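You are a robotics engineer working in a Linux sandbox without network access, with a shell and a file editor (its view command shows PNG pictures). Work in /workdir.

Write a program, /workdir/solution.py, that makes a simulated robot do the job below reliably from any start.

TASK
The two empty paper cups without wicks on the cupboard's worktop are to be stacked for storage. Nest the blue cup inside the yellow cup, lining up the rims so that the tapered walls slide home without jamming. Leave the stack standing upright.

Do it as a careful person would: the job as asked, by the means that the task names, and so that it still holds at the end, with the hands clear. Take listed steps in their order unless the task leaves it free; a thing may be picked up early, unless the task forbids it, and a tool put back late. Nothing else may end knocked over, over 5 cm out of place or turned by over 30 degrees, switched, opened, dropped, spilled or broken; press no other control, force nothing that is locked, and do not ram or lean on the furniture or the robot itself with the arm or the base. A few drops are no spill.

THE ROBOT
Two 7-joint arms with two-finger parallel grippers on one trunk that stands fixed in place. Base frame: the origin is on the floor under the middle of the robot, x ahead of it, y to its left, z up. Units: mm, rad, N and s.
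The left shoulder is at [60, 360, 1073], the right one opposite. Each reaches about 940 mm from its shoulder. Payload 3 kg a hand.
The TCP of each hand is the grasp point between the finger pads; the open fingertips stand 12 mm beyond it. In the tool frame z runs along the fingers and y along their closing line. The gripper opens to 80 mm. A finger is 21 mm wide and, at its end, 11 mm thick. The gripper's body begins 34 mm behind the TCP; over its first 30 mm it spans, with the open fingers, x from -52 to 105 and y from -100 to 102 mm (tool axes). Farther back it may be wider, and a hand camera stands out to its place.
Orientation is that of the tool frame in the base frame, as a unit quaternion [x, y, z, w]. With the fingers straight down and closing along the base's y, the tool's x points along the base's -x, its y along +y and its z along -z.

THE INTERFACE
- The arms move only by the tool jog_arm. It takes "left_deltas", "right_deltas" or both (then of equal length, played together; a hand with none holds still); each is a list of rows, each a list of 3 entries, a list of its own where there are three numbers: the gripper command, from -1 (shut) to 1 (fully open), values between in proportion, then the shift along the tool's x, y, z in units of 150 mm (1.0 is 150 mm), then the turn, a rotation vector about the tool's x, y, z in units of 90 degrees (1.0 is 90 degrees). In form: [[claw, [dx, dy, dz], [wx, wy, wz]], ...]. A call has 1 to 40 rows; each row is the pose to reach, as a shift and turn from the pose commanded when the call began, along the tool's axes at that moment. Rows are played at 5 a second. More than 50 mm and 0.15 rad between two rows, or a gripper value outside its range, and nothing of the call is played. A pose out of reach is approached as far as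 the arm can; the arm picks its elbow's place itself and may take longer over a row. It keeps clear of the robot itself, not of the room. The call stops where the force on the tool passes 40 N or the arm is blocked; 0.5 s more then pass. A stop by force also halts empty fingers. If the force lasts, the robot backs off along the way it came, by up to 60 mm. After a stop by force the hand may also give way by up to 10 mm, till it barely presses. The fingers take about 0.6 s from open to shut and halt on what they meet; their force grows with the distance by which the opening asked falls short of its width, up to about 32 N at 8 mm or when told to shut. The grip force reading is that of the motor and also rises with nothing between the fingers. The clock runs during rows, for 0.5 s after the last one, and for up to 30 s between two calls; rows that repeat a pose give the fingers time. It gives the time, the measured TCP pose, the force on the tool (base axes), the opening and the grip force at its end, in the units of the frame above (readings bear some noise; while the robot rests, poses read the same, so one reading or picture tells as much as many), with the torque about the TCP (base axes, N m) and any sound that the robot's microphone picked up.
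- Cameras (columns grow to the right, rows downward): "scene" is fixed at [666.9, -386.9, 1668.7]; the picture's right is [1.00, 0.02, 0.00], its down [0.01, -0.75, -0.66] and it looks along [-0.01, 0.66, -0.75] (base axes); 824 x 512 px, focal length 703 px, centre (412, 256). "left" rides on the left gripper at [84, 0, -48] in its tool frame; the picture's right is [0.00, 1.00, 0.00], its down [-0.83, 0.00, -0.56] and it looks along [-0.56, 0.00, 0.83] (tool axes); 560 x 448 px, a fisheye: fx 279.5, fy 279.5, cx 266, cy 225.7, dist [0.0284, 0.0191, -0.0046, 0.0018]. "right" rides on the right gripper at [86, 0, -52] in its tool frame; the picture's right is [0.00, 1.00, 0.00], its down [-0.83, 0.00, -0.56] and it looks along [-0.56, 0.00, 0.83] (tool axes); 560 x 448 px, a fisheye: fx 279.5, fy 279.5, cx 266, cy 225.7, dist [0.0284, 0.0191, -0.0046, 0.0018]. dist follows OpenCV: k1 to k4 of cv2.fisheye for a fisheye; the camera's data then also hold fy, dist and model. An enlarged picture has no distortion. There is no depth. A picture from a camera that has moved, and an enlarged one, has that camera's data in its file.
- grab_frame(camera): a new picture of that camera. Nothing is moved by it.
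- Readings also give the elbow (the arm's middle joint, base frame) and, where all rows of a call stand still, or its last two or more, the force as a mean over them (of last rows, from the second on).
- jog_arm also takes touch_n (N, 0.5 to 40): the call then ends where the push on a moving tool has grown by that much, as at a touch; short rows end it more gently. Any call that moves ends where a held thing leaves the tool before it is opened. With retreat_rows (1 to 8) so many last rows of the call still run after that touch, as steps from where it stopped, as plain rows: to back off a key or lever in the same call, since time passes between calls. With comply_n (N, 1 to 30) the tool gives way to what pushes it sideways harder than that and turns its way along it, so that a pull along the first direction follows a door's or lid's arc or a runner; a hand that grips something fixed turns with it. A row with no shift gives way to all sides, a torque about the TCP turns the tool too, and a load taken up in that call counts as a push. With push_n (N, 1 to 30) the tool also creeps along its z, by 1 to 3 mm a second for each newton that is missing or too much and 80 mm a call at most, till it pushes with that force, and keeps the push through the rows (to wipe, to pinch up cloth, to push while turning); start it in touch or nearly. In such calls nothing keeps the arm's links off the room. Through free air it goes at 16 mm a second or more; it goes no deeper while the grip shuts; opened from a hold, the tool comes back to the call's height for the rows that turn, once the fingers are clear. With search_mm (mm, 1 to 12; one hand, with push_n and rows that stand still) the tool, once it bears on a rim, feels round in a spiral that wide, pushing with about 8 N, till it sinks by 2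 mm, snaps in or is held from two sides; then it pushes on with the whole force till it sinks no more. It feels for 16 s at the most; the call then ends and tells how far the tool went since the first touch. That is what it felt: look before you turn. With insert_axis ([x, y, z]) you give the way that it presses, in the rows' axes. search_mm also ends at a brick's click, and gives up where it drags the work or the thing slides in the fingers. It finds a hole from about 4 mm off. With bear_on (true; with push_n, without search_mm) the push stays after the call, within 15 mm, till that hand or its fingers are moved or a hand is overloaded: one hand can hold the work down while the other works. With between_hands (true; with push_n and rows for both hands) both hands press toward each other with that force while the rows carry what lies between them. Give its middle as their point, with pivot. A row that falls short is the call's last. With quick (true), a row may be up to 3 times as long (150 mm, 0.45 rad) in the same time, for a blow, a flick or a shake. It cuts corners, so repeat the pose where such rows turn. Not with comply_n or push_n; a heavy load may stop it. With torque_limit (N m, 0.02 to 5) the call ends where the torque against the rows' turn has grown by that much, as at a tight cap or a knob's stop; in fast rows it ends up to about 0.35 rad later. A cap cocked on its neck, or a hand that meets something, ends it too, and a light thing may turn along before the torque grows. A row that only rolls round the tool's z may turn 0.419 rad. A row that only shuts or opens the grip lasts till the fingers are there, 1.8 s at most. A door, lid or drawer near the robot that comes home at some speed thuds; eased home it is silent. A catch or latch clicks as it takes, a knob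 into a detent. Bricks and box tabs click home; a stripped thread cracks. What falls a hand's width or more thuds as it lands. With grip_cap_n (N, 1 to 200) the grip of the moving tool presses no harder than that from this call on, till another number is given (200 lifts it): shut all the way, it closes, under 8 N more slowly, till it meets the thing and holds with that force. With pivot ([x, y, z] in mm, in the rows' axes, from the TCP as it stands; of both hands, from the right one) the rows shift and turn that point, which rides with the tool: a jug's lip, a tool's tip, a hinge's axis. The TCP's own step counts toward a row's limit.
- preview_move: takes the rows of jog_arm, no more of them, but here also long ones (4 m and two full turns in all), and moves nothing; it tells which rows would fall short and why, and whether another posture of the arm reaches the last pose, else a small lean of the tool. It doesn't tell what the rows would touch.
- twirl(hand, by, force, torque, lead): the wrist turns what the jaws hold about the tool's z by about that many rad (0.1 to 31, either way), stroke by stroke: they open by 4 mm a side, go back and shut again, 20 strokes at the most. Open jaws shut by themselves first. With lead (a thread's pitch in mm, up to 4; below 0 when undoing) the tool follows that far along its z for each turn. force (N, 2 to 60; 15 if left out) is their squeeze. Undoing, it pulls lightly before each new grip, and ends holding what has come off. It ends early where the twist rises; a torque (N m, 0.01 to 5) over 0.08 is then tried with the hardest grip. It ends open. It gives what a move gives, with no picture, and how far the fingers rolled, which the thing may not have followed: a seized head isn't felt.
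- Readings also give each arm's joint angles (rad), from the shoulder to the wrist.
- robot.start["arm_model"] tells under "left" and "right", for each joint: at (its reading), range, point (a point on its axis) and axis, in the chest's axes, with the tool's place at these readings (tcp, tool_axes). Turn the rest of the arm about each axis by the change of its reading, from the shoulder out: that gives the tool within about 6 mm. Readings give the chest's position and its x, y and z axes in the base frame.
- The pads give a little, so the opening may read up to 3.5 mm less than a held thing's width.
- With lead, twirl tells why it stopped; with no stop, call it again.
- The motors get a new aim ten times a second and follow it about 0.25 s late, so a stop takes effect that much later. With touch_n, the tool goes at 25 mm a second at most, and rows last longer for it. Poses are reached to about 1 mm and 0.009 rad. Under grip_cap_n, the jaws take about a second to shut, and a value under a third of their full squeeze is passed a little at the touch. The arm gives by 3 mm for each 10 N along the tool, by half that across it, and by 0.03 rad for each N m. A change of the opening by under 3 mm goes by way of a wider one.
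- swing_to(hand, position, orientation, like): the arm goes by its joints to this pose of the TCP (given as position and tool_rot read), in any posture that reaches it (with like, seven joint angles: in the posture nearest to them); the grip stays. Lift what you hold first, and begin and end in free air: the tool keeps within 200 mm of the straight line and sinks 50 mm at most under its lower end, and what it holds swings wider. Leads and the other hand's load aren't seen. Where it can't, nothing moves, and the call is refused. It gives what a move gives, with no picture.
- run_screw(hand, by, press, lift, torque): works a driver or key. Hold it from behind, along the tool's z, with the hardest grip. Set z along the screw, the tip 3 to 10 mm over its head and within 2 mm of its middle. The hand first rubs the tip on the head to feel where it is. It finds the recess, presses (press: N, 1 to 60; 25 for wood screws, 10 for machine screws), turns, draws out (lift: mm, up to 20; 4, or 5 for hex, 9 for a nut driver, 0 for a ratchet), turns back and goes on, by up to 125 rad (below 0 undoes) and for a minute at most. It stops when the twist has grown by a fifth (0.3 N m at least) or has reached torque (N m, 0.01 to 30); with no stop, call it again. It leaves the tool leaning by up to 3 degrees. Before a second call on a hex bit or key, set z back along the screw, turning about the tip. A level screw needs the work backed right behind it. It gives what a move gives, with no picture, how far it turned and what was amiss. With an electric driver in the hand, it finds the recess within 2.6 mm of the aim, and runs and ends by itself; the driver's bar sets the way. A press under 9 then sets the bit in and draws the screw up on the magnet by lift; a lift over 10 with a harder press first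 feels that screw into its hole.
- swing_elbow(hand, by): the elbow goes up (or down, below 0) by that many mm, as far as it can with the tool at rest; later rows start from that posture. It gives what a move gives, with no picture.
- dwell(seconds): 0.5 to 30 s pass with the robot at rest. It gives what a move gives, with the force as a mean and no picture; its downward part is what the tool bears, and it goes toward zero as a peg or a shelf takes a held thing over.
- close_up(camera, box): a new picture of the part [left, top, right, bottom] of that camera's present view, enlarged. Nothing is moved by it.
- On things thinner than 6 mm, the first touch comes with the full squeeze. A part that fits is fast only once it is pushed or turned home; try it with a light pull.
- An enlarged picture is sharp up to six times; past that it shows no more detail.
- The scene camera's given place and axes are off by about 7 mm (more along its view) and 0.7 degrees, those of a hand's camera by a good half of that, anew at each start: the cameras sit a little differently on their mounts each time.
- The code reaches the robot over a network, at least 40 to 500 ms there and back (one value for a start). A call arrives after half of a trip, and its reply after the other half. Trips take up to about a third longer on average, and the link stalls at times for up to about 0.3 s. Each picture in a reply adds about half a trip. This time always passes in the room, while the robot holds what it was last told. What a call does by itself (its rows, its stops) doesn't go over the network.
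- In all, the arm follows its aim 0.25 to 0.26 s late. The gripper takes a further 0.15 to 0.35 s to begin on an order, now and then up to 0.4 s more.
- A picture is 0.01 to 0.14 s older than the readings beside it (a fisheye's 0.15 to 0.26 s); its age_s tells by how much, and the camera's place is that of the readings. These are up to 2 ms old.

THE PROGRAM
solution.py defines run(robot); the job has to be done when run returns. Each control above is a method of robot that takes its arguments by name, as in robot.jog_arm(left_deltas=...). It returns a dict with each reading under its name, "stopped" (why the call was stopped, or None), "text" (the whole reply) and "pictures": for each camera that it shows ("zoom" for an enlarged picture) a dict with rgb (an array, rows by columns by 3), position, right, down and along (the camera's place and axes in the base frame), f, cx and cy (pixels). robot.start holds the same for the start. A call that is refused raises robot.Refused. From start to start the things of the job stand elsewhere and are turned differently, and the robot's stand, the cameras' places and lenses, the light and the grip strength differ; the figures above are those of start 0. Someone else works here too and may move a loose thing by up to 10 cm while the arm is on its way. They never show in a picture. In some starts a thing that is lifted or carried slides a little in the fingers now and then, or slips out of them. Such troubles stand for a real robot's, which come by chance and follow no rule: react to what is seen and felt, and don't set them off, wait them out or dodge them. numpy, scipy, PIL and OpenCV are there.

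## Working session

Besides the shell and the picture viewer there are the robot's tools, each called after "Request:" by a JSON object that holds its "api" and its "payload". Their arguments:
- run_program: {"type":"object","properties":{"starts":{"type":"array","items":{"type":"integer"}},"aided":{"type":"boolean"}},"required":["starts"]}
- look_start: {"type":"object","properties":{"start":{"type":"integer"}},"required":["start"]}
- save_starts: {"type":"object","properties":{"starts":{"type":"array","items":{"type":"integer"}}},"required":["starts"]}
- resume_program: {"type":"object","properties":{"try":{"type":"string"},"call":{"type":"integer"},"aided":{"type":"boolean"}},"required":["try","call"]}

Start 0 reads:
time: 0.0
left_position: [504.6, 279.5, 1219.8]
left_tool_rot: [0.001, 1.0, 0.0, 0.0]
left_force: [0.1, 0.5, 0.6]
left_moment: [0.01, -0.02, 0.0]
left_gripper_width: 80.2
left_gripper_force: 0.1
left_joint angles: [0.072, -0.342, 0.089, 2.051, 0.03, 1.431, 0.152]
left_elbow: [32.4, 354.8, 1396.9]
right_position: [551.2, -138.1, 1268.1]
right_tool_rot: [0.0, 1.0, 0.0, 0.0]
right_force: [-0.1, 0.5, 0.2]
right_moment: [-0.03, 0.0, 0.0]
right_gripper_width: 79.9
right_gripper_force: 0.0
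right_joint angles: [0.33, -0.049, 0.091, 1.62, 0.005, 1.571, 0.422]
right_elbow: [119.7, -333.1, 1392.8]
chest position: [0.0, 0.0, 1073.0]
chest axes: [[1.0, -0.0004, 0.0], [0.0004, 1.0, 0.0], [0.0, 0.0, 1.0]]
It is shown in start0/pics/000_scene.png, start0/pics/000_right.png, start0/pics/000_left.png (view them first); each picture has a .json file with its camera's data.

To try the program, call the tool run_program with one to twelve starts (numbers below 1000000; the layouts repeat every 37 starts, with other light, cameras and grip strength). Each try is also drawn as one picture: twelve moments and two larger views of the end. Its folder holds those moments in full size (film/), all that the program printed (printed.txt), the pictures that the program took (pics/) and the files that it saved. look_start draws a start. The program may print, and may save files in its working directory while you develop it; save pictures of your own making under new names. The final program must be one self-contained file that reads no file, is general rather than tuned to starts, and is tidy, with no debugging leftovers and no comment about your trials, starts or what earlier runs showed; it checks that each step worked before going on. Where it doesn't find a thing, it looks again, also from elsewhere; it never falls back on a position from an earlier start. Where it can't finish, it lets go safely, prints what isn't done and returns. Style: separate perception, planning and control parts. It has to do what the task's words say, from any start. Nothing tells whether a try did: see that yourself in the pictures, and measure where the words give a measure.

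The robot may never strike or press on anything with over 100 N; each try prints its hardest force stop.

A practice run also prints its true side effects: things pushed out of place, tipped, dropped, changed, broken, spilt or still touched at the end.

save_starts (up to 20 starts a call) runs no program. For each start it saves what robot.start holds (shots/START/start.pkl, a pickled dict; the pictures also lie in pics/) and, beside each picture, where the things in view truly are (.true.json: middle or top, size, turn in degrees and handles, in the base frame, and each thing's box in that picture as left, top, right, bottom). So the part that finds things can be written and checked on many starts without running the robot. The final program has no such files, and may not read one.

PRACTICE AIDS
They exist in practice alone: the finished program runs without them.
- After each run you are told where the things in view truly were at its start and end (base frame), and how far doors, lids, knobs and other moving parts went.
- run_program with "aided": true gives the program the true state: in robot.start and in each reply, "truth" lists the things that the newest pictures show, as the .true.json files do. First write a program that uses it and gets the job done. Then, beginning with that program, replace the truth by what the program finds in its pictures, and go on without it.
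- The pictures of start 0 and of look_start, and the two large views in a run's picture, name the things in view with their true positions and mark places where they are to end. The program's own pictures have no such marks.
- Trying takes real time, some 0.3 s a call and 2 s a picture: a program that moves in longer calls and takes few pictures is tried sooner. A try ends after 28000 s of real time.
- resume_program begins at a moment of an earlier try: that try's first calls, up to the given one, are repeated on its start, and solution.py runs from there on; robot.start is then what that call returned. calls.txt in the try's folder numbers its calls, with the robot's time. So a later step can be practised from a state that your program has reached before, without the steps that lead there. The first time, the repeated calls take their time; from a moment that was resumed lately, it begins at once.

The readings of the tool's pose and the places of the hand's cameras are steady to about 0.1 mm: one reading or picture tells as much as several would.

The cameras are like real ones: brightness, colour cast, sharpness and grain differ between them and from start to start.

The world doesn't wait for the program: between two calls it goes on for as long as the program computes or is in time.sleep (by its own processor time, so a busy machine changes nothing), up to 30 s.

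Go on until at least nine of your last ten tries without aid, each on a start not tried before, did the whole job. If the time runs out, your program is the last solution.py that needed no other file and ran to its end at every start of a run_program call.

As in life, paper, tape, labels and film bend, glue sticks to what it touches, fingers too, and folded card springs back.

```bash
cd /workdir; ls -laR . | head -50; cat start0/pics/*.json
```

```text
.:
total 16
drwxr-xr-x  4 agent agent 4096 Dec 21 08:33 .
drwxr-xr-x 22 root  root  4096 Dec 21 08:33 ..
drwxr-xr-x  2 agent agent 4096 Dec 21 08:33 pics
drwxr-xr-x  3 agent agent 4096 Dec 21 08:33 start0

./pics:
total 8
drwxr-xr-x 2 agent agent 4096 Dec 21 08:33 .
drwxr-xr-x 4 agent agent 4096 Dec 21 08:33 ..

./start0:
total 12
drwxr-xr-x 3 agent agent 4096 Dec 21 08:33 .
drwxr-xr-x 4 agent agent 4096 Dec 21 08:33 ..
drwxr-xr-x 2 agent agent 4096 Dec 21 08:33 pics

./start0/pics:
total 1104
drwxr-xr-x 2 agent agent   4096 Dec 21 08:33 .
drwxr-xr-x 3 agent agent   4096 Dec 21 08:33 ..
-rw-r--r-- 1 agent agent    267 Jan  1  1970 000_left.json
-rw-r--r-- 1 agent agent 285875 Jan  1  1970 000_left.png
-rw-r--r-- 1 agent agent    270 Jan  1  1970 000_right.json
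-rw-r--r-- 1 agent agent 278347 Jan  1  1970 000_right.png
-rw-r--r-- 1 agent agent    195 Jan  1  1970 000_scene.json
-rw-r--r-- 1 agent agent 541561 Jan  1  1970 000_scene.png
{"position": [421.1, 279.7, 1267.9], "right": [0.0019, 1.0, -0.001], "down": [0.8278, -0.001, 0.561], "along": [0.561, -0.0019, -0.8278], "f": 279.5, "cx": 266.0, "cy": 225.7, "fy": 279.5, "dist": [0.0284, 0.0191, -0.0046, 0.0018], "model": "fisheye", "age_s": 0.238}{"position": [465.0, -138.1, 1320.3], "right": [0.0022, 1.0, -0.0008], "down": [0.8276, -0.0013, 0.5613], "along": [0.5613, -0.002, -0.8276], "f": 279.5, "cx": 266.0, "cy": 225.7, "fy": 279.5, "dist": [0.0284, 0.0191, -0.0046, 0.0018], "model": "fisheye", "age_s": 0.21}{"position": [666.9, -386.9, 1668.7], "right": [0.9999, 0.0167, 0.0], "down": [0.0126, -0.7516, -0.6595], "along": [-0.011, 0.6594, -0.7517], "f": 703.4, "cx": 412.0, "cy": 256.0, "age_s": 0.087}
```

View /workdir/start0/pics/000_scene.png

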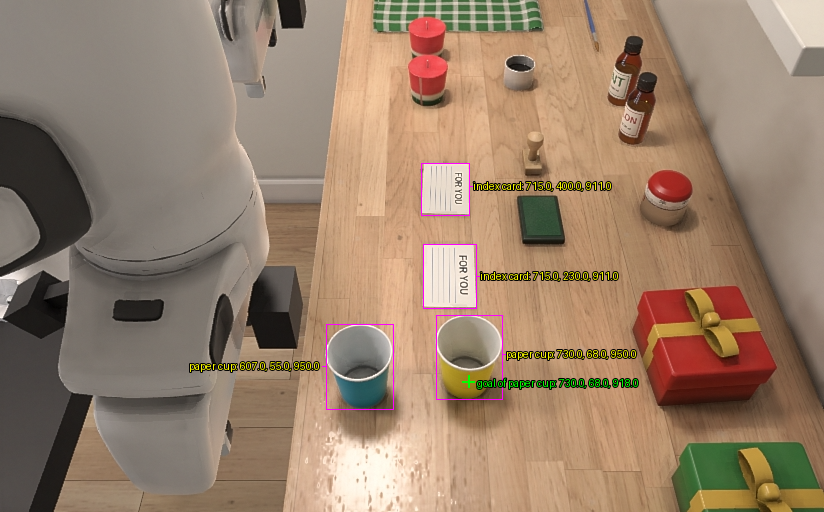

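View /workdir/start0/pics/000_right.png

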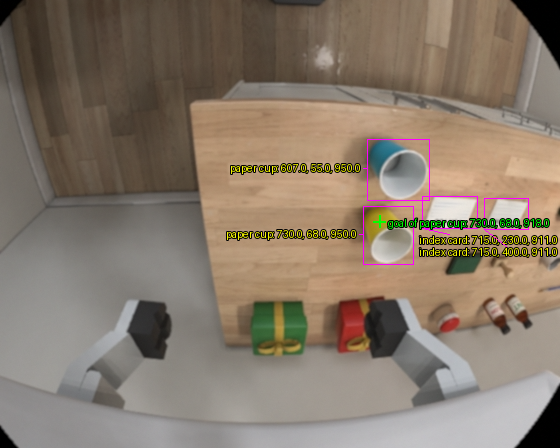

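View /workdir/start0/pics/000_left.png

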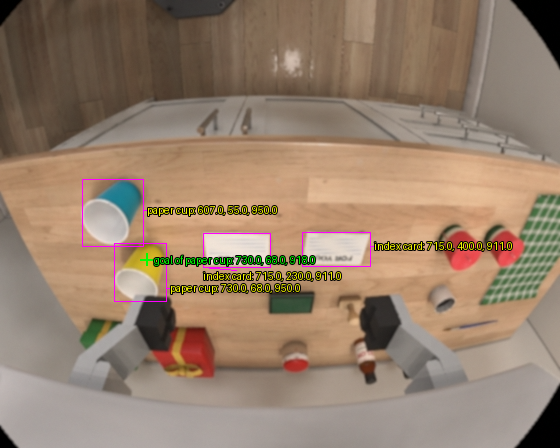

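Request:
{"api": "save_starts", "payload": {"starts": [0,1,2,3,4,5,6,7,8,9,10,11,12,13,14,15,16,17,18,19]}}

```text
shots/0: start.pkl, pics/000_scene.true.json, pics/000_right.true.json, pics/000_left.true.json
shots/1: start.pkl, pics/000_scene.true.json, pics/000_right.true.json, pics/000_left.true.json
shots/2: start.pkl, pics/000_scene.true.json, pics/000_right.true.json, pics/000_left.true.json
shots/3: start.pkl, pics/000_scene.true.json, pics/000_right.true.json, pics/000_left.true.json
shots/4: start.pkl, pics/000_scene.true.json, pics/000_right.true.json, pics/000_left.true.json
shots/5: start.pkl, pics/000_scene.true.json, pics/000_right.true.json, pics/000_left.true.json
shots/6: start.pkl, pics/000_scene.true.json, pics/000_right.true.json, pics/000_left.true.json
shots/7: start.pkl, pics/000_scene.true.json, pics/000_right.true.json, pics/000_left.true.json
shots/8: start.pkl, pics/000_scene.true.json, pics/000_right.true.json, pics/000_left.true.json
shots/9: start.pkl, pics/000_scene.true.json, pics/000_right.true.json, pics/000_left.true.json
shots/10: start.pkl, pics/000_scene.true.json, pics/000_right.true.json, pics/000_left.true.json
shots/11: start.pkl, pics/000_scene.true.json, pics/000_right.true.json, pics/000_left.true.json
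shots/12: start.pkl, pics/000_scene.true.json, pics/000_right.true.json, pics/000_left.true.json
shots/13: start.pkl, pics/000_scene.true.json, pics/000_right.true.json, pics/000_left.true.json
shots/14: start.pkl, pics/000_scene.true.json, pics/000_right.true.json, pics/000_left.true.json
shots/15: start.pkl, pics/000_scene.true.json, pics/000_right.true.json, pics/000_left.true.json
shots/16: start.pkl, pics/000_scene.true.json, pics/000_right.true.json, pics/000_left.true.json
shots/17: start.pkl, pics/000_scene.true.json, pics/000_right.true.json, pics/000_left.true.json
shots/18: start.pkl, pics/000_scene.true.json, pics/000_right.true.json, pics/000_left.true.json
shots/19: start.pkl, pics/000_scene.true.json, pics/000_right.true.json, pics/000_left.true.json
```

```bash
cd /workdir; ls -R shots | head -40; python3 -c "import cv2, scipy, numpy, sys; print(cv2.__version__, scipy.__version__, numpy.__version__, sys.version)"; nproc; free -g
```

```text
shots:
0
1
10
11
12
13
14
15
16
17
18
19
2
3
4
5
6
7
8
9

shots/0:
pics
start.pkl

shots/0/pics:
000_left.json
000_left.png
000_left.true.json
000_right.json
000_right.png
000_right.true.json
000_scene.json
000_scene.png
000_scene.true.json

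shots/1:
pics
start.pkl
4.12.0 1.16.1 2.3.5 3.13.15 (main, Aug  5 2026, 12:25:43) [GCC 15.3.0]
2
               total        used        free      shared  buff/cache   available
Mem:               3           0           3           0           0           3
Swap:              0           0           0
```

```bash
cd /workdir; cat shots/0/pics/000_scene.true.json; echo; python3 -c "
import pickle, json, numpy as np
s=pickle.load(open('shots/0/start.pkl','rb'))
for k,v in s.items():
    if k=='pictures':
        for c,p in v.items(): print(c,{a:(b if a!='rgb' else b.shape) for a,b in p.items()})
    else: print(repr(k),':',v)
for i in range(20):
    s=pickle.load(open(f'shots/{i}/start.pkl','rb'))
    t=json.load(open(f'shots/{i}/pics/000_scene.true.json'))
    print(i,s['left_position'],s['right_position'],s['pictures']['scene']['position'],s['chest position'])
    for o in (t if isinstance(t,list) else t.get('things',t)):
        print('    ',o)
"
python3 -c "
import cv2,numpy as np
for n,rg in enumerate([range(0,6),range(6,12),range(12,18)]):
    ims=[cv2.imread(f'/workdir/shots/{i}/pics/000_scene.png') for i in rg]
    cv2.imwrite(f'/workdir/pics/m{n}.png',np.vstack([np.hstack(ims[k:k+2]) for k in (0,2,4)]))
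"
```

```text
{"time_s": 0.0, "things": [{"name": "paper cup", "centre": [607.0, 55.0, 950.0], "size": [72.0, 72.0, 81.0], "yaw": -103.0, "tilt": 0, "foot_top_z": [910.0, 991.0], "box": [326, 324, 393, 409]}, {"name": "spare cup", "top": [730.0, 68.0, 915.0], "size": [38.0, 38.0], "yaw": 90.0}, {"name": "index card", "centre": [715.0, 230.0, 911.0], "size": [110.0, 70.0, 2.0], "yaw": -91.0, "tilt": 0, "foot_top_z": [910.0, 912.0], "box": [423, 244, 476, 308]}, {"name": "index card", "centre": [715.0, 400.0, 911.0], "size": [110.0, 70.0, 2.0], "yaw": -93.0, "tilt": 0, "foot_top_z": [910.0, 912.0], "box": [421, 163, 469, 215]}, {"name": "paper cup", "centre": [730.0, 68.0, 950.0], "size": [72.0, 72.0, 81.0], "yaw": 90.0, "tilt": 0, "foot_top_z": [910.0, 991.0], "box": [436, 315, 502, 399]}]}
'stopped' : None
'text' : time: 0.0
left_position: [504.6, 279.5, 1219.8]
left_tool_rot: [0.001, 1.0, 0.0, 0.0]
left_force: [0.1, 0.5, 0.6]
left_moment: [0.01, -0.02, 0.0]
left_gripper_width: 80.2
left_gripper_force: 0.1
left_joint angles: [0.072, -0.342, 0.089, 2.051, 0.03, 1.431, 0.152]
left_elbow: [32.4, 354.8, 1396.9]
right_position: [551.2, -138.1, 1268.1]
right_tool_rot: [0.0, 1.0, 0.0, 0.0]
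right_force: [-0.1, 0.5, 0.2]
right_moment: [-0.03, 0.0, 0.0]
right_gripper_width: 79.9
right_gripper_force: 0.0
right_joint angles: [0.33, -0.049, 0.091, 1.62, 0.005, 1.571, 0.422]
right_elbow: [119.7, -333.1, 1392.8]
chest position: [0.0, 0.0, 1073.0]
chest axes: [[1.0, -0.0004, 0.0], [0.0004, 1.0, 0.0], [0.0, 0.0, 1.0]]
'time' : 0.0
'left_position' : [504.6, 279.5, 1219.8]
'left_tool_rot' : [0.001, 1.0, 0.0, 0.0]
'left_force' : [0.1, 0.5, 0.6]
'left_moment' : [0.01, -0.02, 0.0]
'left_gripper_width' : 80.2
'left_gripper_force' : 0.1
'left_joint angles' : [0.072, -0.342, 0.089, 2.051, 0.03, 1.431, 0.152]
'left_elbow' : [32.4, 354.8, 1396.9]
'right_position' : [551.2, -138.1, 1268.1]
'right_tool_rot' : [0.0, 1.0, 0.0, 0.0]
'right_force' : [-0.1, 0.5, 0.2]
'right_moment' : [-0.03, 0.0, 0.0]
'right_gripper_width' : 79.9
'right_gripper_force' : 0.0
'right_joint angles' : [0.33, -0.049, 0.091, 1.62, 0.005, 1.571, 0.422]
'right_elbow' : [119.7, -333.1, 1392.8]
'chest position' : [0.0, 0.0, 1073.0]
'chest axes' : [[1.0, -0.0004, 0.0], [0.0004, 1.0, 0.0], [0.0, 0.0, 1.0]]
scene {'position': array([ 666.9, -386.9, 1668.7]), 'right': array([0.9999, 0.0167, 0.    ]), 'down': array([ 0.0126, -0.7516, -0.6595]), 'along': array([-0.011 ,  0.6594, -0.7517]), 'f': 703.4, 'cx': 412.0, 'cy': 256.0, 'age_s': 0.087, 'rgb': (512, 824, 3)}
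right {'position': array([ 465. , -138.1, 1320.3]), 'right': array([ 2.2e-03,  1.0e+00, -8.0e-04]), 'down': array([ 0.8276, -0.0013,  0.5613]), 'along': array([ 0.5613, -0.002 , -0.8276]), 'f': 279.5, 'cx': 266.0, 'cy': 225.7, 'fy': 279.5, 'dist': array([ 0.0284,  0.0191, -0.0046,  0.0018]), 'model': 'fisheye', 'age_s': 0.21, 'rgb': (448, 560, 3)}
left {'position': array([ 421.1,  279.7, 1267.9]), 'right': array([ 0.0019,  1.    , -0.001 ]), 'down': array([ 0.8278, -0.001 ,  0.561 ]), 'along': array([ 0.561 , -0.0019, -0.8278]), 'f': 279.5, 'cx': 266.0, 'cy': 225.7, 'fy': 279.5, 'dist': array([ 0.0284,  0.0191, -0.0046,  0.0018]), 'model': 'fisheye', 'age_s': 0.238, 'rgb': (448, 560, 3)}
'arm_model' : {'left': {'at': [0.07243, -0.34208, 0.08901, 2.05059, 0.03002, 1.43204, 0.15149], 'range': [[-2.86234, 2.86234], [-1.72788, 1.72788], [-2.86234, 2.86234], [0.10472, 3.03687], [-2.86234, 2.86234], [-0.57596, 3.12414], [-3.64774, 2.07694]], 'point': [[60.0, 360.0, 0.0], [60.0, 360.0, 0.0], [-45.7, 367.7, 297.7], [30.9, 354.8, 325.3], [417.8, 293.0, 353.8], [417.8, 293.0, 353.8], [504.7, 279.7, 246.8]], 'axis': [[0.0, 0.0, -1.0], [0.0723, 0.9974, 0.0], [0.3346, -0.0243, -0.942], [0.1555, 0.9874, 0.0298], [-0.979, 0.15, 0.1384], [0.1514, 0.9885, 0.0], [0.0001, -0.0001, 1.0]], 'slides': [False, False, False, False, False, False, False], 'tcp': [504.7, 279.7, 146.8], 'tool_axes': [[-1.0, 0.0005, 0.0001], [0.0005, 1.0, 0.0001], [-0.0001, 0.0001, -1.0]]}, 'right': {'at': [0.32987, -0.04887, 0.09146, 1.61984, 0.00436, 1.57045, 0.4215], 'range': [[-2.86234, 2.86234], [-1.72788, 1.72788], [-2.86234, 2.86234], [0.10472, 3.03687], [-2.86234, 2.86234], [-0.57596, 3.12414], [-3.64774, 2.07694]], 'point': [[60.0, -360.0, 0.0], [60.0, -360.0, 0.0], [45.4, -365.0, 315.6], [120.6, -331.3, 319.6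], [470.9, -174.0, 402.0], [470.9, -174.0, 402.0], [551.2, -138.0, 295.0]], 'axis': [[0.0, 0.0, 1.0], [-0.3239, 0.9461, 0.0], [-0.0462, -0.0158, 0.9988], [-0.4088, 0.9126, -0.0045], [0.9126, 0.4088, -0.0003], [-0.4088, 0.9126, -0.0001], [0.0001, 0.0, -1.0]], 'slides': [False, False, False, False, False, False, False], 'tcp': [551.2, -138.0, 195.0], 'tool_axes': [[-1.0, 0.0004, -0.0001], [0.0004, 1.0, 0.0], [0.0001, 0.0, -1.0]]}}
0 [504.6, 279.5, 1219.8] [551.2, -138.1, 1268.1] [ 666.9 -386.9 1668.7] [0.0, 0.0, 1073.0]
     {'name': 'paper cup', 'centre': [607.0, 55.0, 950.0], 'size': [72.0, 72.0, 81.0], 'yaw': -103.0, 'tilt': 0, 'foot_top_z': [910.0, 991.0], 'box': [326, 324, 393, 409]}
     {'name': 'spare cup', 'top': [730.0, 68.0, 915.0], 'size': [38.0, 38.0], 'yaw': 90.0}
     {'name': 'index card', 'centre': [715.0, 230.0, 911.0], 'size': [110.0, 70.0, 2.0], 'yaw': -91.0, 'tilt': 0, 'foot_top_z': [910.0, 912.0], 'box': [423, 244, 476, 308]}
     {'name': 'index card', 'centre': [715.0, 400.0, 911.0], 'size': [110.0, 70.0, 2.0], 'yaw': -93.0, 'tilt': 0, 'foot_top_z': [910.0, 912.0], 'box': [421, 163, 469, 215]}
     {'name': 'paper cup', 'centre': [730.0, 68.0, 950.0], 'size': [72.0, 72.0, 81.0], 'yaw': 90.0, 'tilt': 0, 'foot_top_z': [910.0, 991.0], 'box': [436, 315, 502, 399]}
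1 [587.0, 248.6, 1274.1] [530.9, -275.3, 1235.4] [ 835.7 -591.2 1551.1] [-0.0, -0.0, 1073.0]
     {'name': 'paper cup', 'centre': [747.0, 161.0, 950.0], 'size': [72.0, 72.0, 81.0], 'yaw': 99.0, 'tilt': 0, 'foot_top_z': [910.0, 991.0], 'box': [527, 249, 576, 313]}
     {'name': 'spare cup', 'top': [631.0, -202.0, 915.0], 'size': [38.0, 38.0], 'yaw': -50.0}
     {'name': 'paper cup', 'centre': [631.0, -202.0, 950.0], 'size': [72.0, 72.0, 81.0], 'yaw': -50.0, 'tilt': 0, 'foot_top_z': [910.0, 991.0], 'box': [353, 389, 417, 473]}
     {'name': 'index card', 'centre': [661.0, 180.0, 911.0], 'size': [110.0, 70.0, 2.0], 'yaw': -91.0, 'tilt': 0, 'foot_top_z': [910.0, 912.0], 'box': [468, 259, 527, 306]}
     {'name': 'index card', 'centre': [661.0, 350.0, 911.0], 'size': [110.0, 70.0, 2.0], 'yaw': -92.0, 'tilt': 0, 'foot_top_z': [910.0, 912.0], 'box': [497, 212, 549, 250]}
2 [542.9, 175.4, 1254.4] [589.7, -258.1, 1311.3] [ 919.8  475.  1614.8] [0.2, 0.0, 1073.0]
     {'name': 'paper cup', 'centre': [871.0, 85.0, 950.0], 'size': [72.0, 72.0, 81.0], 'yaw': -76.0, 'tilt': 0, 'foot_top_z': [910.0, 991.0], 'box': [249, 434, 311, 512]}
     {'name': 'spare cup', 'top': [709.0, -126.0, 915.0], 'size': [38.0, 38.0], 'yaw': 99.0}
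     {'name': 'index card', 'centre': [742.0, 180.0, 911.0], 'size': [110.0, 70.0, 2.0], 'yaw': -91.0, 'tilt': 0, 'foot_top_z': [910.0, 912.0], 'box': [370, 460, 450, 512]}
     {'name': 'paper cup', 'centre': [709.0, -126.0, 950.0], 'size': [72.0, 72.0, 81.0], 'yaw': 99.0, 'tilt': 0, 'foot_top_z': [910.0, 991.0], 'box': [307, 284, 357, 350]}
     {'name': 'index card', 'centre': [742.0, 350.0, 911.0], 'size': [110.0, 70.0, 2.0], 'yaw': -93.0, 'tilt': 0, 'foot_top_z': [910.0, 912.0]}
3 [559.8, 139.3, 1301.6] [447.0, -283.4, 1294.2] [ 971.6 -503.1 1615.4] [0.0, 0.1, 1073.0]
     {'name': 'paper cup', 'centre': [740.0, -5.0, 950.0], 'size': [72.0, 72.0, 81.0], 'yaw': 5.0, 'tilt': 0, 'foot_top_z': [910.0, 991.0], 'box': [564, 365, 630, 450]}
     {'name': 'spare cup', 'top': [668.0, -149.0, 915.0], 'size': [38.0, 38.0], 'yaw': 50.0}
     {'name': 'index card', 'centre': [591.0, 180.0, 911.0], 'size': [110.0, 70.0, 2.0], 'yaw': -91.0, 'tilt': 0, 'foot_top_z': [910.0, 912.0], 'box': [536, 271, 618, 329]}
     {'name': 'paper cup', 'centre': [668.0, -149.0, 950.0], 'size': [72.0, 72.0, 81.0], 'yaw': 50.0, 'tilt': 0, 'foot_top_z': [910.0, 991.0], 'box': [433, 397, 501, 486]}
     {'name': 'index card', 'centre': [591.0, 350.0, 911.0], 'size': [110.0, 70.0, 2.0], 'yaw': -92.0, 'tilt': 0, 'foot_top_z': [910.0, 912.0], 'box': [601, 225, 678, 274]}
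4 [614.1, 202.6, 1207.5] [470.4, -246.5, 1279.2] [ 524.1 -493.3 1795. ] [-0.0, 0.1, 1073.2]
     {'name': 'paper cup', 'centre': [871.0, 167.0, 950.0], 'size': [72.0, 72.0, 81.0], 'yaw': 51.0, 'tilt': 0, 'foot_top_z': [910.0, 991.0], 'box': [436, 180, 479, 236]}
     {'name': 'spare cup', 'top': [589.0, -171.0, 915.0], 'size': [38.0, 38.0], 'yaw': 36.0}
     {'name': 'index card', 'centre': [697.0, 180.0, 911.0], 'size': [110.0, 70.0, 2.0], 'yaw': -91.0, 'tilt': 0, 'foot_top_z': [910.0, 912.0], 'box': [338, 218, 392, 273]}
     {'name': 'index card', 'centre': [697.0, 350.0, 911.0], 'size': [110.0, 70.0, 2.0], 'yaw': -93.0, 'tilt': 0, 'foot_top_z': [910.0, 912.0], 'box': [314, 159, 362, 205]}
     {'name': 'paper cup', 'centre': [589.0, -171.0, 950.0], 'size': [72.0, 72.0, 81.0], 'yaw': 36.0, 'tilt': 0, 'foot_top_z': [910.0, 991.0], 'box': [338, 396, 394, 462]}
     {'name': 'ink pad', 'centre': [850.0, 280.0, 917.0], 'size': [90.0, 60.0, 14.0], 'yaw': -90.0, 'tilt': 0, 'foot_top_z': [910.0, 924.0], 'box': [400, 164, 440, 205]}
     {'name': 'rubber stamp', 'centre': [850.0, 400.0, 942.0], 'size': [46.0, 26.0, 65.0], 'yaw': -90.0, 'tilt': 0, 'foot_top_z': [910.0, 975.0], 'box': [392, 121, 411, 155]}
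5 [513.8, 239.6, 1284.9] [461.1, -150.1, 1263.9] [ 949.6 -327.8 1625.3] [-0.1, 0.1, 1072.9]
     {'name': 'paper cup', 'centre': [738.0, 124.0, 950.0], 'size': [72.0, 72.0, 81.0], 'yaw': -36.0, 'tilt': 0, 'foot_top_z': [910.0, 991.0], 'box': [532, 351, 598, 434]}
     {'name': 'spare cup', 'top': [629.0, -74.0, 915.0], 'size': [38.0, 38.0], 'yaw': 23.0}
     {'name': 'paper cup', 'centre': [629.0, -74.0, 950.0], 'size': [72.0, 72.0, 81.0], 'yaw': 23.0, 'tilt': 0, 'foot_top_z': [910.0, 991.0], 'box': [341, 387, 409, 474]}
     {'name': 'index card', 'centre': [710.0, 339.0, 911.0], 'size': [110.0, 70.0, 2.0], 'yaw': -91.0, 'tilt': 0, 'foot_top_z': [910.0, 912.0], 'box': [590, 283, 676, 349]}
6 [583.6, 317.0, 1254.8] [481.0, -198.2, 1211.6] [ 889.3  658.9 1502.9] [0.1, -0.0, 1072.9]
     {'name': 'paper cup', 'centre': [752.0, 121.0, 950.0], 'size': [72.0, 72.0, 81.0], 'yaw': 2.0, 'tilt': 0, 'foot_top_z': [910.0, 991.0], 'box': [262, 382, 335, 480]}
     {'name': 'spare cup', 'top': [766.0, 31.0, 915.0], 'size': [38.0, 38.0], 'yaw': -9.0}
     {'name': 'index card', 'centre': [619.0, 350.0, 911.0], 'size': [110.0, 70.0, 2.0], 'yaw': -93.0, 'tilt': 0, 'foot_top_z': [910.0, 912.0]}
     {'name': 'index card', 'centre': [619.0, 180.0, 911.0], 'size': [110.0, 70.0, 2.0], 'yaw': -91.0, 'tilt': 0, 'foot_top_z': [910.0, 912.0], 'box': [388, 415, 490, 506]}
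     {'name': 'seedless watermelon candle', 'centre': [690.0, 580.0, 947.0], 'size': [67.0, 67.0, 73.0], 'yaw': 180.0, 'tilt': 0, 'foot_top_z': [910.0, 983.0]}
     {'name': 'rubber stamp', 'centre': [850.0, 400.0, 942.0], 'size': [46.0, 26.0, 65.0], 'yaw': -90.0, 'tilt': 0, 'foot_top_z': [910.0, 975.0]}
     {'name': 'ink pad', 'centre': [850.0, 280.0, 917.0], 'size': [90.0, 60.0, 14.0], 'yaw': -90.0, 'tilt': 0, 'foot_top_z': [910.0, 924.0]}
7 [577.6, 330.6, 1258.3] [565.2, -86.4, 1260.1] [ 871.6  718.  1486.7] [-0.0, -0.0, 1072.9]
     {'name': 'paper cup', 'centre': [801.0, 216.0, 950.0], 'size': [72.0, 72.0, 81.0], 'yaw': -134.0, 'tilt': 0, 'foot_top_z': [910.0, 991.0], 'box': [265, 390, 336, 486]}
     {'name': 'spare cup', 'top': [777.0, 34.0, 915.0], 'size': [38.0, 38.0], 'yaw': 56.0}
     {'name': 'index card', 'centre': [660.0, 312.0, 911.0], 'size': [110.0, 70.0, 2.0], 'yaw': -91.0, 'tilt': 0, 'foot_top_z': [910.0, 912.0], 'box': [410, 446, 505, 512]}
     {'name': 'index card', 'centre': [660.0, 482.0, 911.0], 'size': [110.0, 70.0, 2.0], 'yaw': -93.0, 'tilt': 0, 'foot_top_z': [910.0, 912.0]}
     {'name': 'paper cup', 'centre': [777.0, 34.0, 950.0], 'size': [72.0, 72.0, 81.0], 'yaw': 56.0, 'tilt': 0, 'foot_top_z': [910.0, 991.0], 'box': [257, 298, 316, 376]}
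     {'name': 'ink pad', 'centre': [850.0, 330.0, 917.0], 'size': [90.0, 60.0, 14.0], 'yaw': -90.0, 'tilt': 0, 'foot_top_z': [910.0, 924.0]}
     {'name': 'rubber stamp', 'centre': [850.0, 450.0, 942.0], 'size': [46.0, 26.0, 65.0], 'yaw': -90.0, 'tilt': 0, 'foot_top_z': [910.0, 975.0]}
     {'name': 'seedless watermelon candle', 'centre': [690.0, 630.0, 947.0], 'size': [67.0, 67.0, 73.0], 'yaw': 180.0, 'tilt': 0, 'foot_top_z': [910.0, 983.0]}
8 [501.7, 152.4, 1282.3] [448.1, -275.9, 1228.2] [ 853.5  559.  1482.1] [0.0, -0.2, 1072.9]
     {'name': 'paper cup', 'centre': [789.0, 60.0, 950.0], 'size': [72.0, 72.0, 81.0], 'yaw': -16.0, 'tilt': 0, 'foot_top_z': [910.0, 991.0], 'box': [237, 390, 309, 485]}
     {'name': 'spare cup', 'top': [725.0, -158.0, 915.0], 'size': [38.0, 38.0], 'yaw': -83.0}
     {'name': 'paper cup', 'centre': [725.0, -158.0, 950.0], 'size': [72.0, 72.0, 81.0], 'yaw': -83.0, 'tilt': 0, 'foot_top_z': [910.0, 991.0], 'box': [254, 279, 309, 351]}
9 [578.3, 374.9, 1247.9] [474.1, -104.2, 1260.2] [ 722.8 -501.5 1519.7] [-0.0, -0.1, 1073.2]
     {'name': 'paper cup', 'centre': [756.0, 298.0, 950.0], 'size': [72.0, 72.0, 81.0], 'yaw': 52.0, 'tilt': 0, 'foot_top_z': [910.0, 991.0], 'box': [543, 249, 596, 319]}
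     {'name': 'spare cup', 'top': [652.0, -12.0, 915.0], 'size': [38.0, 38.0], 'yaw': -3.0}
     {'name': 'index card', 'centre': [660.0, 449.0, 911.0], 'size': [110.0, 70.0, 2.0], 'yaw': -92.0, 'tilt': 0, 'foot_top_z': [910.0, 912.0], 'box': [483, 225, 535, 266]}
     {'name': 'index card', 'centre': [660.0, 279.0, 911.0], 'size': [110.0, 70.0, 2.0], 'yaw': -91.0, 'tilt': 0, 'foot_top_z': [910.0, 912.0], 'box': [466, 280, 524, 332]}
     {'name': 'paper cup', 'centre': [652.0, -12.0, 950.0], 'size': [72.0, 72.0, 81.0], 'yaw': -3.0, 'tilt': 0, 'foot_top_z': [910.0, 991.0], 'box': [422, 383, 492, 477]}
     {'name': 'seedless watermelon candle', 'centre': [690.0, 580.0, 947.0], 'size': [67.0, 67.0, 73.0], 'yaw': -180.0, 'tilt': 0, 'foot_top_z': [910.0, 983.0], 'box': [519, 172, 557, 218]}
     {'name': 'rubber stamp', 'centre': [850.0, 400.0, 942.0], 'size': [46.0, 26.0, 65.0], 'yaw': -90.0, 'tilt': 0, 'foot_top_z': [910.0, 975.0], 'box': [618, 241, 641, 286]}
     {'name': 'ink pad', 'centre': [850.0, 280.0, 917.0], 'size': [90.0, 60.0, 14.0], 'yaw': -90.0, 'tilt': 0, 'foot_top_z': [910.0, 924.0], 'box': [607, 298, 652, 347]}
10 [404.2, -72.9, 1269.7] [353.8, -446.4, 1278.9] [ 890.8 -318.1 1669.9] [0.0, 0.1, 1073.0]
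     {'name': 'paper cup', 'centre': [555.0, -400.0, 950.0], 'size': [72.0, 72.0, 81.0], 'yaw': 76.0, 'tilt': 0, 'foot_top_z': [910.0, 991.0], 'box': [277, 376, 338, 450]}
     {'name': 'spare cup', 'top': [433.0, -359.0, 915.0], 'size': [38.0, 38.0], 'yaw': 63.0}
     {'name': 'paper cup', 'centre': [433.0, -359.0, 950.0], 'size': [72.0, 72.0, 81.0], 'yaw': 63.0, 'tilt': 0, 'foot_top_z': [910.0, 991.0], 'box': [310, 296, 365, 365]}
11 [453.2, 173.3, 1306.4] [569.5, -277.5, 1249.4] [ 523.1  608.1 1549.3] [0.1, -0.1, 1072.9]
     {'name': 'paper cup', 'centre': [813.0, -153.0, 950.0], 'size': [72.0, 72.0, 81.0], 'yaw': 124.0, 'tilt': 0, 'foot_top_z': [910.0, 991.0], 'box': [316, 294, 370, 365]}
     {'name': 'spare cup', 'top': [805.0, -38.0, 915.0], 'size': [38.0, 38.0], 'yaw': -17.0}
     {'name': 'index card', 'centre': [660.0, 122.0, 911.0], 'size': [110.0, 70.0, 2.0], 'yaw': -91.0, 'tilt': 0, 'foot_top_z': [910.0, 912.0], 'box': [372, 481, 443, 512]}
12 [559.6, -1.7, 1240.4] [370.8, -411.3, 1258.3] [1098.8 -147.2 1636.9] [0.0, 0.0, 1073.2]
     {'name': 'paper cup', 'centre': [439.0, -346.0, 950.0], 'size': [72.0, 72.0, 81.0], 'yaw': -170.0, 'tilt': 0, 'foot_top_z': [910.0, 991.0], 'box': [342, 308, 399, 384]}
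     {'name': 'spare cup', 'top': [514.0, -542.0, 915.0], 'size': [38.0, 38.0], 'yaw': -34.0}
     {'name': 'paper cup', 'centre': [514.0, -542.0, 950.0], 'size': [72.0, 72.0, 81.0], 'yaw': -34.0, 'tilt': 0, 'foot_top_z': [910.0, 991.0], 'box': [176, 326, 238, 404]}
13 [491.1, 247.8, 1239.7] [649.6, -214.1, 1227.3] [1020.3 -363.1 1480.3] [-0.1, 0.0, 1073.2]
     {'name': 'paper cup', 'centre': [571.0, 113.0, 950.0], 'size': [72.0, 72.0, 81.0], 'yaw': 103.0, 'tilt': 0, 'foot_top_z': [910.0, 991.0], 'box': [465, 286, 525, 366]}
     {'name': 'spare cup', 'top': [665.0, -81.0, 915.0], 'size': [38.0, 38.0], 'yaw': -110.0}
     {'name': 'paper cup', 'centre': [665.0, -81.0, 950.0], 'size': [72.0, 72.0, 81.0], 'yaw': -110.0, 'tilt': 0, 'foot_top_z': [910.0, 991.0], 'box': [381, 391, 455, 491]}
     {'name': 'index card', 'centre': [660.0, 314.0, 911.0], 'size': [110.0, 70.0, 2.0], 'yaw': -93.0, 'tilt': 0, 'foot_top_z': [910.0, 912.0], 'box': [595, 302, 687, 357]}
     {'name': 'index card', 'centre': [660.0, 144.0, 911.0], 'size': [110.0, 70.0, 2.0], 'yaw': -91.0, 'tilt': 0, 'foot_top_z': [910.0, 912.0], 'box': [506, 347, 608, 415]}
     {'name': 'box lid', 'centre': [950.0, -196.0, 982.0], 'size': [119.0, 119.0, 52.0], 'yaw': -89.0, 'tilt': 0, 'foot_top_z': [956.0, 1008.0]}
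     {'name': 'gift box', 'centre': [950.0, -196.0, 946.0], 'size': [111.0, 111.0, 72.0], 'yaw': -89.0, 'tilt': 0, 'foot_top_z': [910.0, 982.0]}
     {'name': 'box lid', 'centre': [950.0, 4.0, 982.0], 'size': [119.0, 119.0, 52.0], 'yaw': -86.0, 'tilt': 0, 'foot_top_z': [956.0, 1008.0], 'box': [683, 504, 706, 512]}
14 [520.3, 153.1, 1266.7] [473.1, -209.1, 1220.9] [ 927.  -599.2 1493.5] [0.0, 0.0, 1073.0]
     {'name': 'paper cup', 'centre': [813.0, 53.0, 950.0], 'size': [72.0, 72.0, 81.0], 'yaw': 13.0, 'tilt': 0, 'foot_top_z': [910.0, 991.0], 'box': [546, 288, 603, 362]}
     {'name': 'spare cup', 'top': [745.0, -200.0, 915.0], 'size': [38.0, 38.0], 'yaw': 58.0}
     {'name': 'index card', 'centre': [660.0, 137.0, 911.0], 'size': [110.0, 70.0, 2.0], 'yaw': -91.0, 'tilt': 0, 'foot_top_z': [910.0, 912.0], 'box': [455, 262, 522, 310]}
     {'name': 'paper cup', 'centre': [745.0, -200.0, 950.0], 'size': [72.0, 72.0, 81.0], 'yaw': 58.0, 'tilt': 0, 'foot_top_z': [910.0, 991.0], 'box': [410, 387, 480, 480]}
     {'name': 'index card', 'centre': [660.0, 307.0, 911.0], 'size': [110.0, 70.0, 2.0], 'yaw': -93.0, 'tilt': 0, 'foot_top_z': [910.0, 912.0], 'box': [496, 218, 555, 256]}
15 [560.5, 73.5, 1269.6] [547.5, -328.8, 1244.8] [ 891.8 -531.8 1613.2] [0.1, 0.1, 1073.0]
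     {'name': 'paper cup', 'centre': [614.0, -96.0, 950.0], 'size': [72.0, 72.0, 81.0], 'yaw': -61.0, 'tilt': 0, 'foot_top_z': [910.0, 991.0], 'box': [443, 308, 509, 393]}
     {'name': 'spare cup', 'top': [725.0, -156.0, 915.0], 'size': [38.0, 38.0], 'yaw': -20.0}
     {'name': 'paper cup', 'centre': [725.0, -156.0, 950.0], 'size': [72.0, 72.0, 81.0], 'yaw': -20.0, 'tilt': 0, 'foot_top_z': [910.0, 991.0], 'box': [491, 392, 565, 485]}
     {'name': 'index card', 'centre': [613.0, 230.0, 911.0], 'size': [110.0, 70.0, 2.0], 'yaw': -91.0, 'tilt': 0, 'foot_top_z': [910.0, 912.0], 'box': [565, 207, 645, 267]}
     {'name': 'box lid', 'centre': [903.0, 90.0, 982.0], 'size': [119.0, 119.0, 52.0], 'yaw': -86.0, 'tilt': 0, 'foot_top_z': [956.0, 1008.0], 'box': [710, 315, 824, 450]}
16 [477.0, -88.3, 1231.8] [378.5, -491.1, 1259.1] [ 895.5 -294.8 1718.4] [-0.1, -0.1, 1072.8]
     {'name': 'paper cup', 'centre': [589.0, -373.0, 950.0], 'size': [72.0, 72.0, 81.0], 'yaw': 123.0, 'tilt': 0, 'foot_top_z': [910.0, 991.0], 'box': [375, 394, 436, 467]}
     {'name': 'spare cup', 'top': [410.0, -571.0, 915.0], 'size': [38.0, 38.0], 'yaw': 126.0}
     {'name': 'paper cup', 'centre': [410.0, -571.0, 950.0], 'size': [72.0, 72.0, 81.0], 'yaw': 126.0, 'tilt': 0, 'foot_top_z': [910.0, 991.0], 'box': [270, 261, 322, 327]}
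     {'name': 'index card', 'centre': [715.0, -219.0, 911.0], 'size': [110.0, 70.0, 2.0], 'yaw': -136.0, 'tilt': 0, 'foot_top_z': [910.0, 912.0]}
     {'name': 'box lid', 'centre': [680.0, -664.0, 982.0], 'size': [119.0, 119.0, 52.0], 'yaw': -134.0, 'tilt': 0, 'foot_top_z': [956.0, 1008.0], 'box': [107, 389, 225, 512]}
17 [473.5, 213.7, 1261.2] [582.1, -318.5, 1211.8] [ 780.2  537.1 1575. ] [0.0, 0.1, 1073.1]
     {'name': 'paper cup', 'centre': [710.0, 121.0, 950.0], 'size': [72.0, 72.0, 81.0], 'yaw': -14.0, 'tilt': 0, 'foot_top_z': [910.0, 991.0], 'box': [297, 399, 361, 483]}
     {'name': 'spare cup', 'top': [689.0, -187.0, 915.0], 'size': [38.0, 38.0], 'yaw': -88.0}
     {'name': 'paper cup', 'centre': [689.0, -187.0, 950.0], 'size': [72.0, 72.0, 81.0], 'yaw': -88.0, 'tilt': 0, 'foot_top_z': [910.0, 991.0], 'box': [257, 250, 305, 314]}
     {'name': 'index card', 'centre': [660.0, 317.0, 911.0], 'size': [110.0, 70.0, 2.0], 'yaw': -91.0, 'tilt': 0, 'foot_top_z': [910.0, 912.0]}
18 [520.3, 378.9, 1236.4] [563.8, -86.2, 1221.5] [ 655.5 -336.8 1674.8] [-0.2, -0.1, 1072.9]
     {'name': 'paper cup', 'centre': [826.0, 201.0, 950.0], 'size': [72.0, 72.0, 81.0], 'yaw': 179.0, 'tilt': 0, 'foot_top_z': [910.0, 991.0], 'box': [482, 272, 544, 351]}
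     {'name': 'spare cup', 'top': [641.0, 100.0, 915.0], 'size': [38.0, 38.0], 'yaw': 92.0}
     {'name': 'paper cup', 'centre': [641.0, 100.0, 950.0], 'size': [72.0, 72.0, 81.0], 'yaw': 92.0, 'tilt': 0, 'foot_top_z': [910.0, 991.0], 'box': [331, 351, 399, 436]}
     {'name': 'index card', 'centre': [710.0, 295.0, 911.0], 'size': [110.0, 70.0, 2.0], 'yaw': -91.0, 'tilt': 0, 'foot_top_z': [910.0, 912.0], 'box': [385, 253, 441, 318]}
     {'name': 'index card', 'centre': [710.0, 465.0, 911.0], 'size': [110.0, 70.0, 2.0], 'yaw': -92.0, 'tilt': 0, 'foot_top_z': [910.0, 912.0], 'box': [379, 175, 427, 226]}
     {'name': 'seedless watermelon candle', 'centre': [740.0, 630.0, 947.0], 'size': [67.0, 67.0, 73.0], 'yaw': -180.0, 'tilt': 0, 'foot_top_z': [910.0, 983.0], 'box': [391, 90, 432, 142]}
19 [403.8, -73.6, 1284.3] [364.1, -553.0, 1278.5] [ 976.  -122.3 1678. ] [0.0, -0.0, 1073.1]
     {'name': 'paper cup', 'centre': [712.0, -323.0, 950.0], 'size': [72.0, 72.0, 81.0], 'yaw': -174.0, 'tilt': 0, 'foot_top_z': [910.0, 991.0], 'box': [295, 386, 351, 454]}
     {'name': 'spare cup', 'top': [539.0, -461.0, 915.0], 'size': [38.0, 38.0], 'yaw': -18.0}
     {'name': 'box lid', 'centre': [562.0, -647.0, 982.0], 'size': [119.0, 119.0, 52.0], 'yaw': -134.0, 'tilt': 0, 'foot_top_z': [956.0, 1008.0], 'box': [128, 240, 223, 327]}
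     {'name': 'paper cup', 'centre': [539.0, -461.0, 950.0], 'size': [72.0, 72.0, 81.0], 'yaw': -18.0, 'tilt': 0, 'foot_top_z': [910.0, 991.0], 'box': [259, 270, 308, 331]}
     {'name': 'gift box', 'centre': [562.0, -647.0, 946.0], 'size': [111.0, 111.0, 72.0], 'yaw': -134.0, 'tilt': 0, 'foot_top_z': [910.0, 982.0], 'box': [153, 299, 227, 340]}
     {'name': 'index card', 'centre': [598.0, -202.0, 911.0], 'size': [110.0, 70.0, 2.0], 'yaw': -136.0, 'tilt': 0, 'foot_top_z': [910.0, 912.0], 'box': [395, 350, 469, 428]}
```

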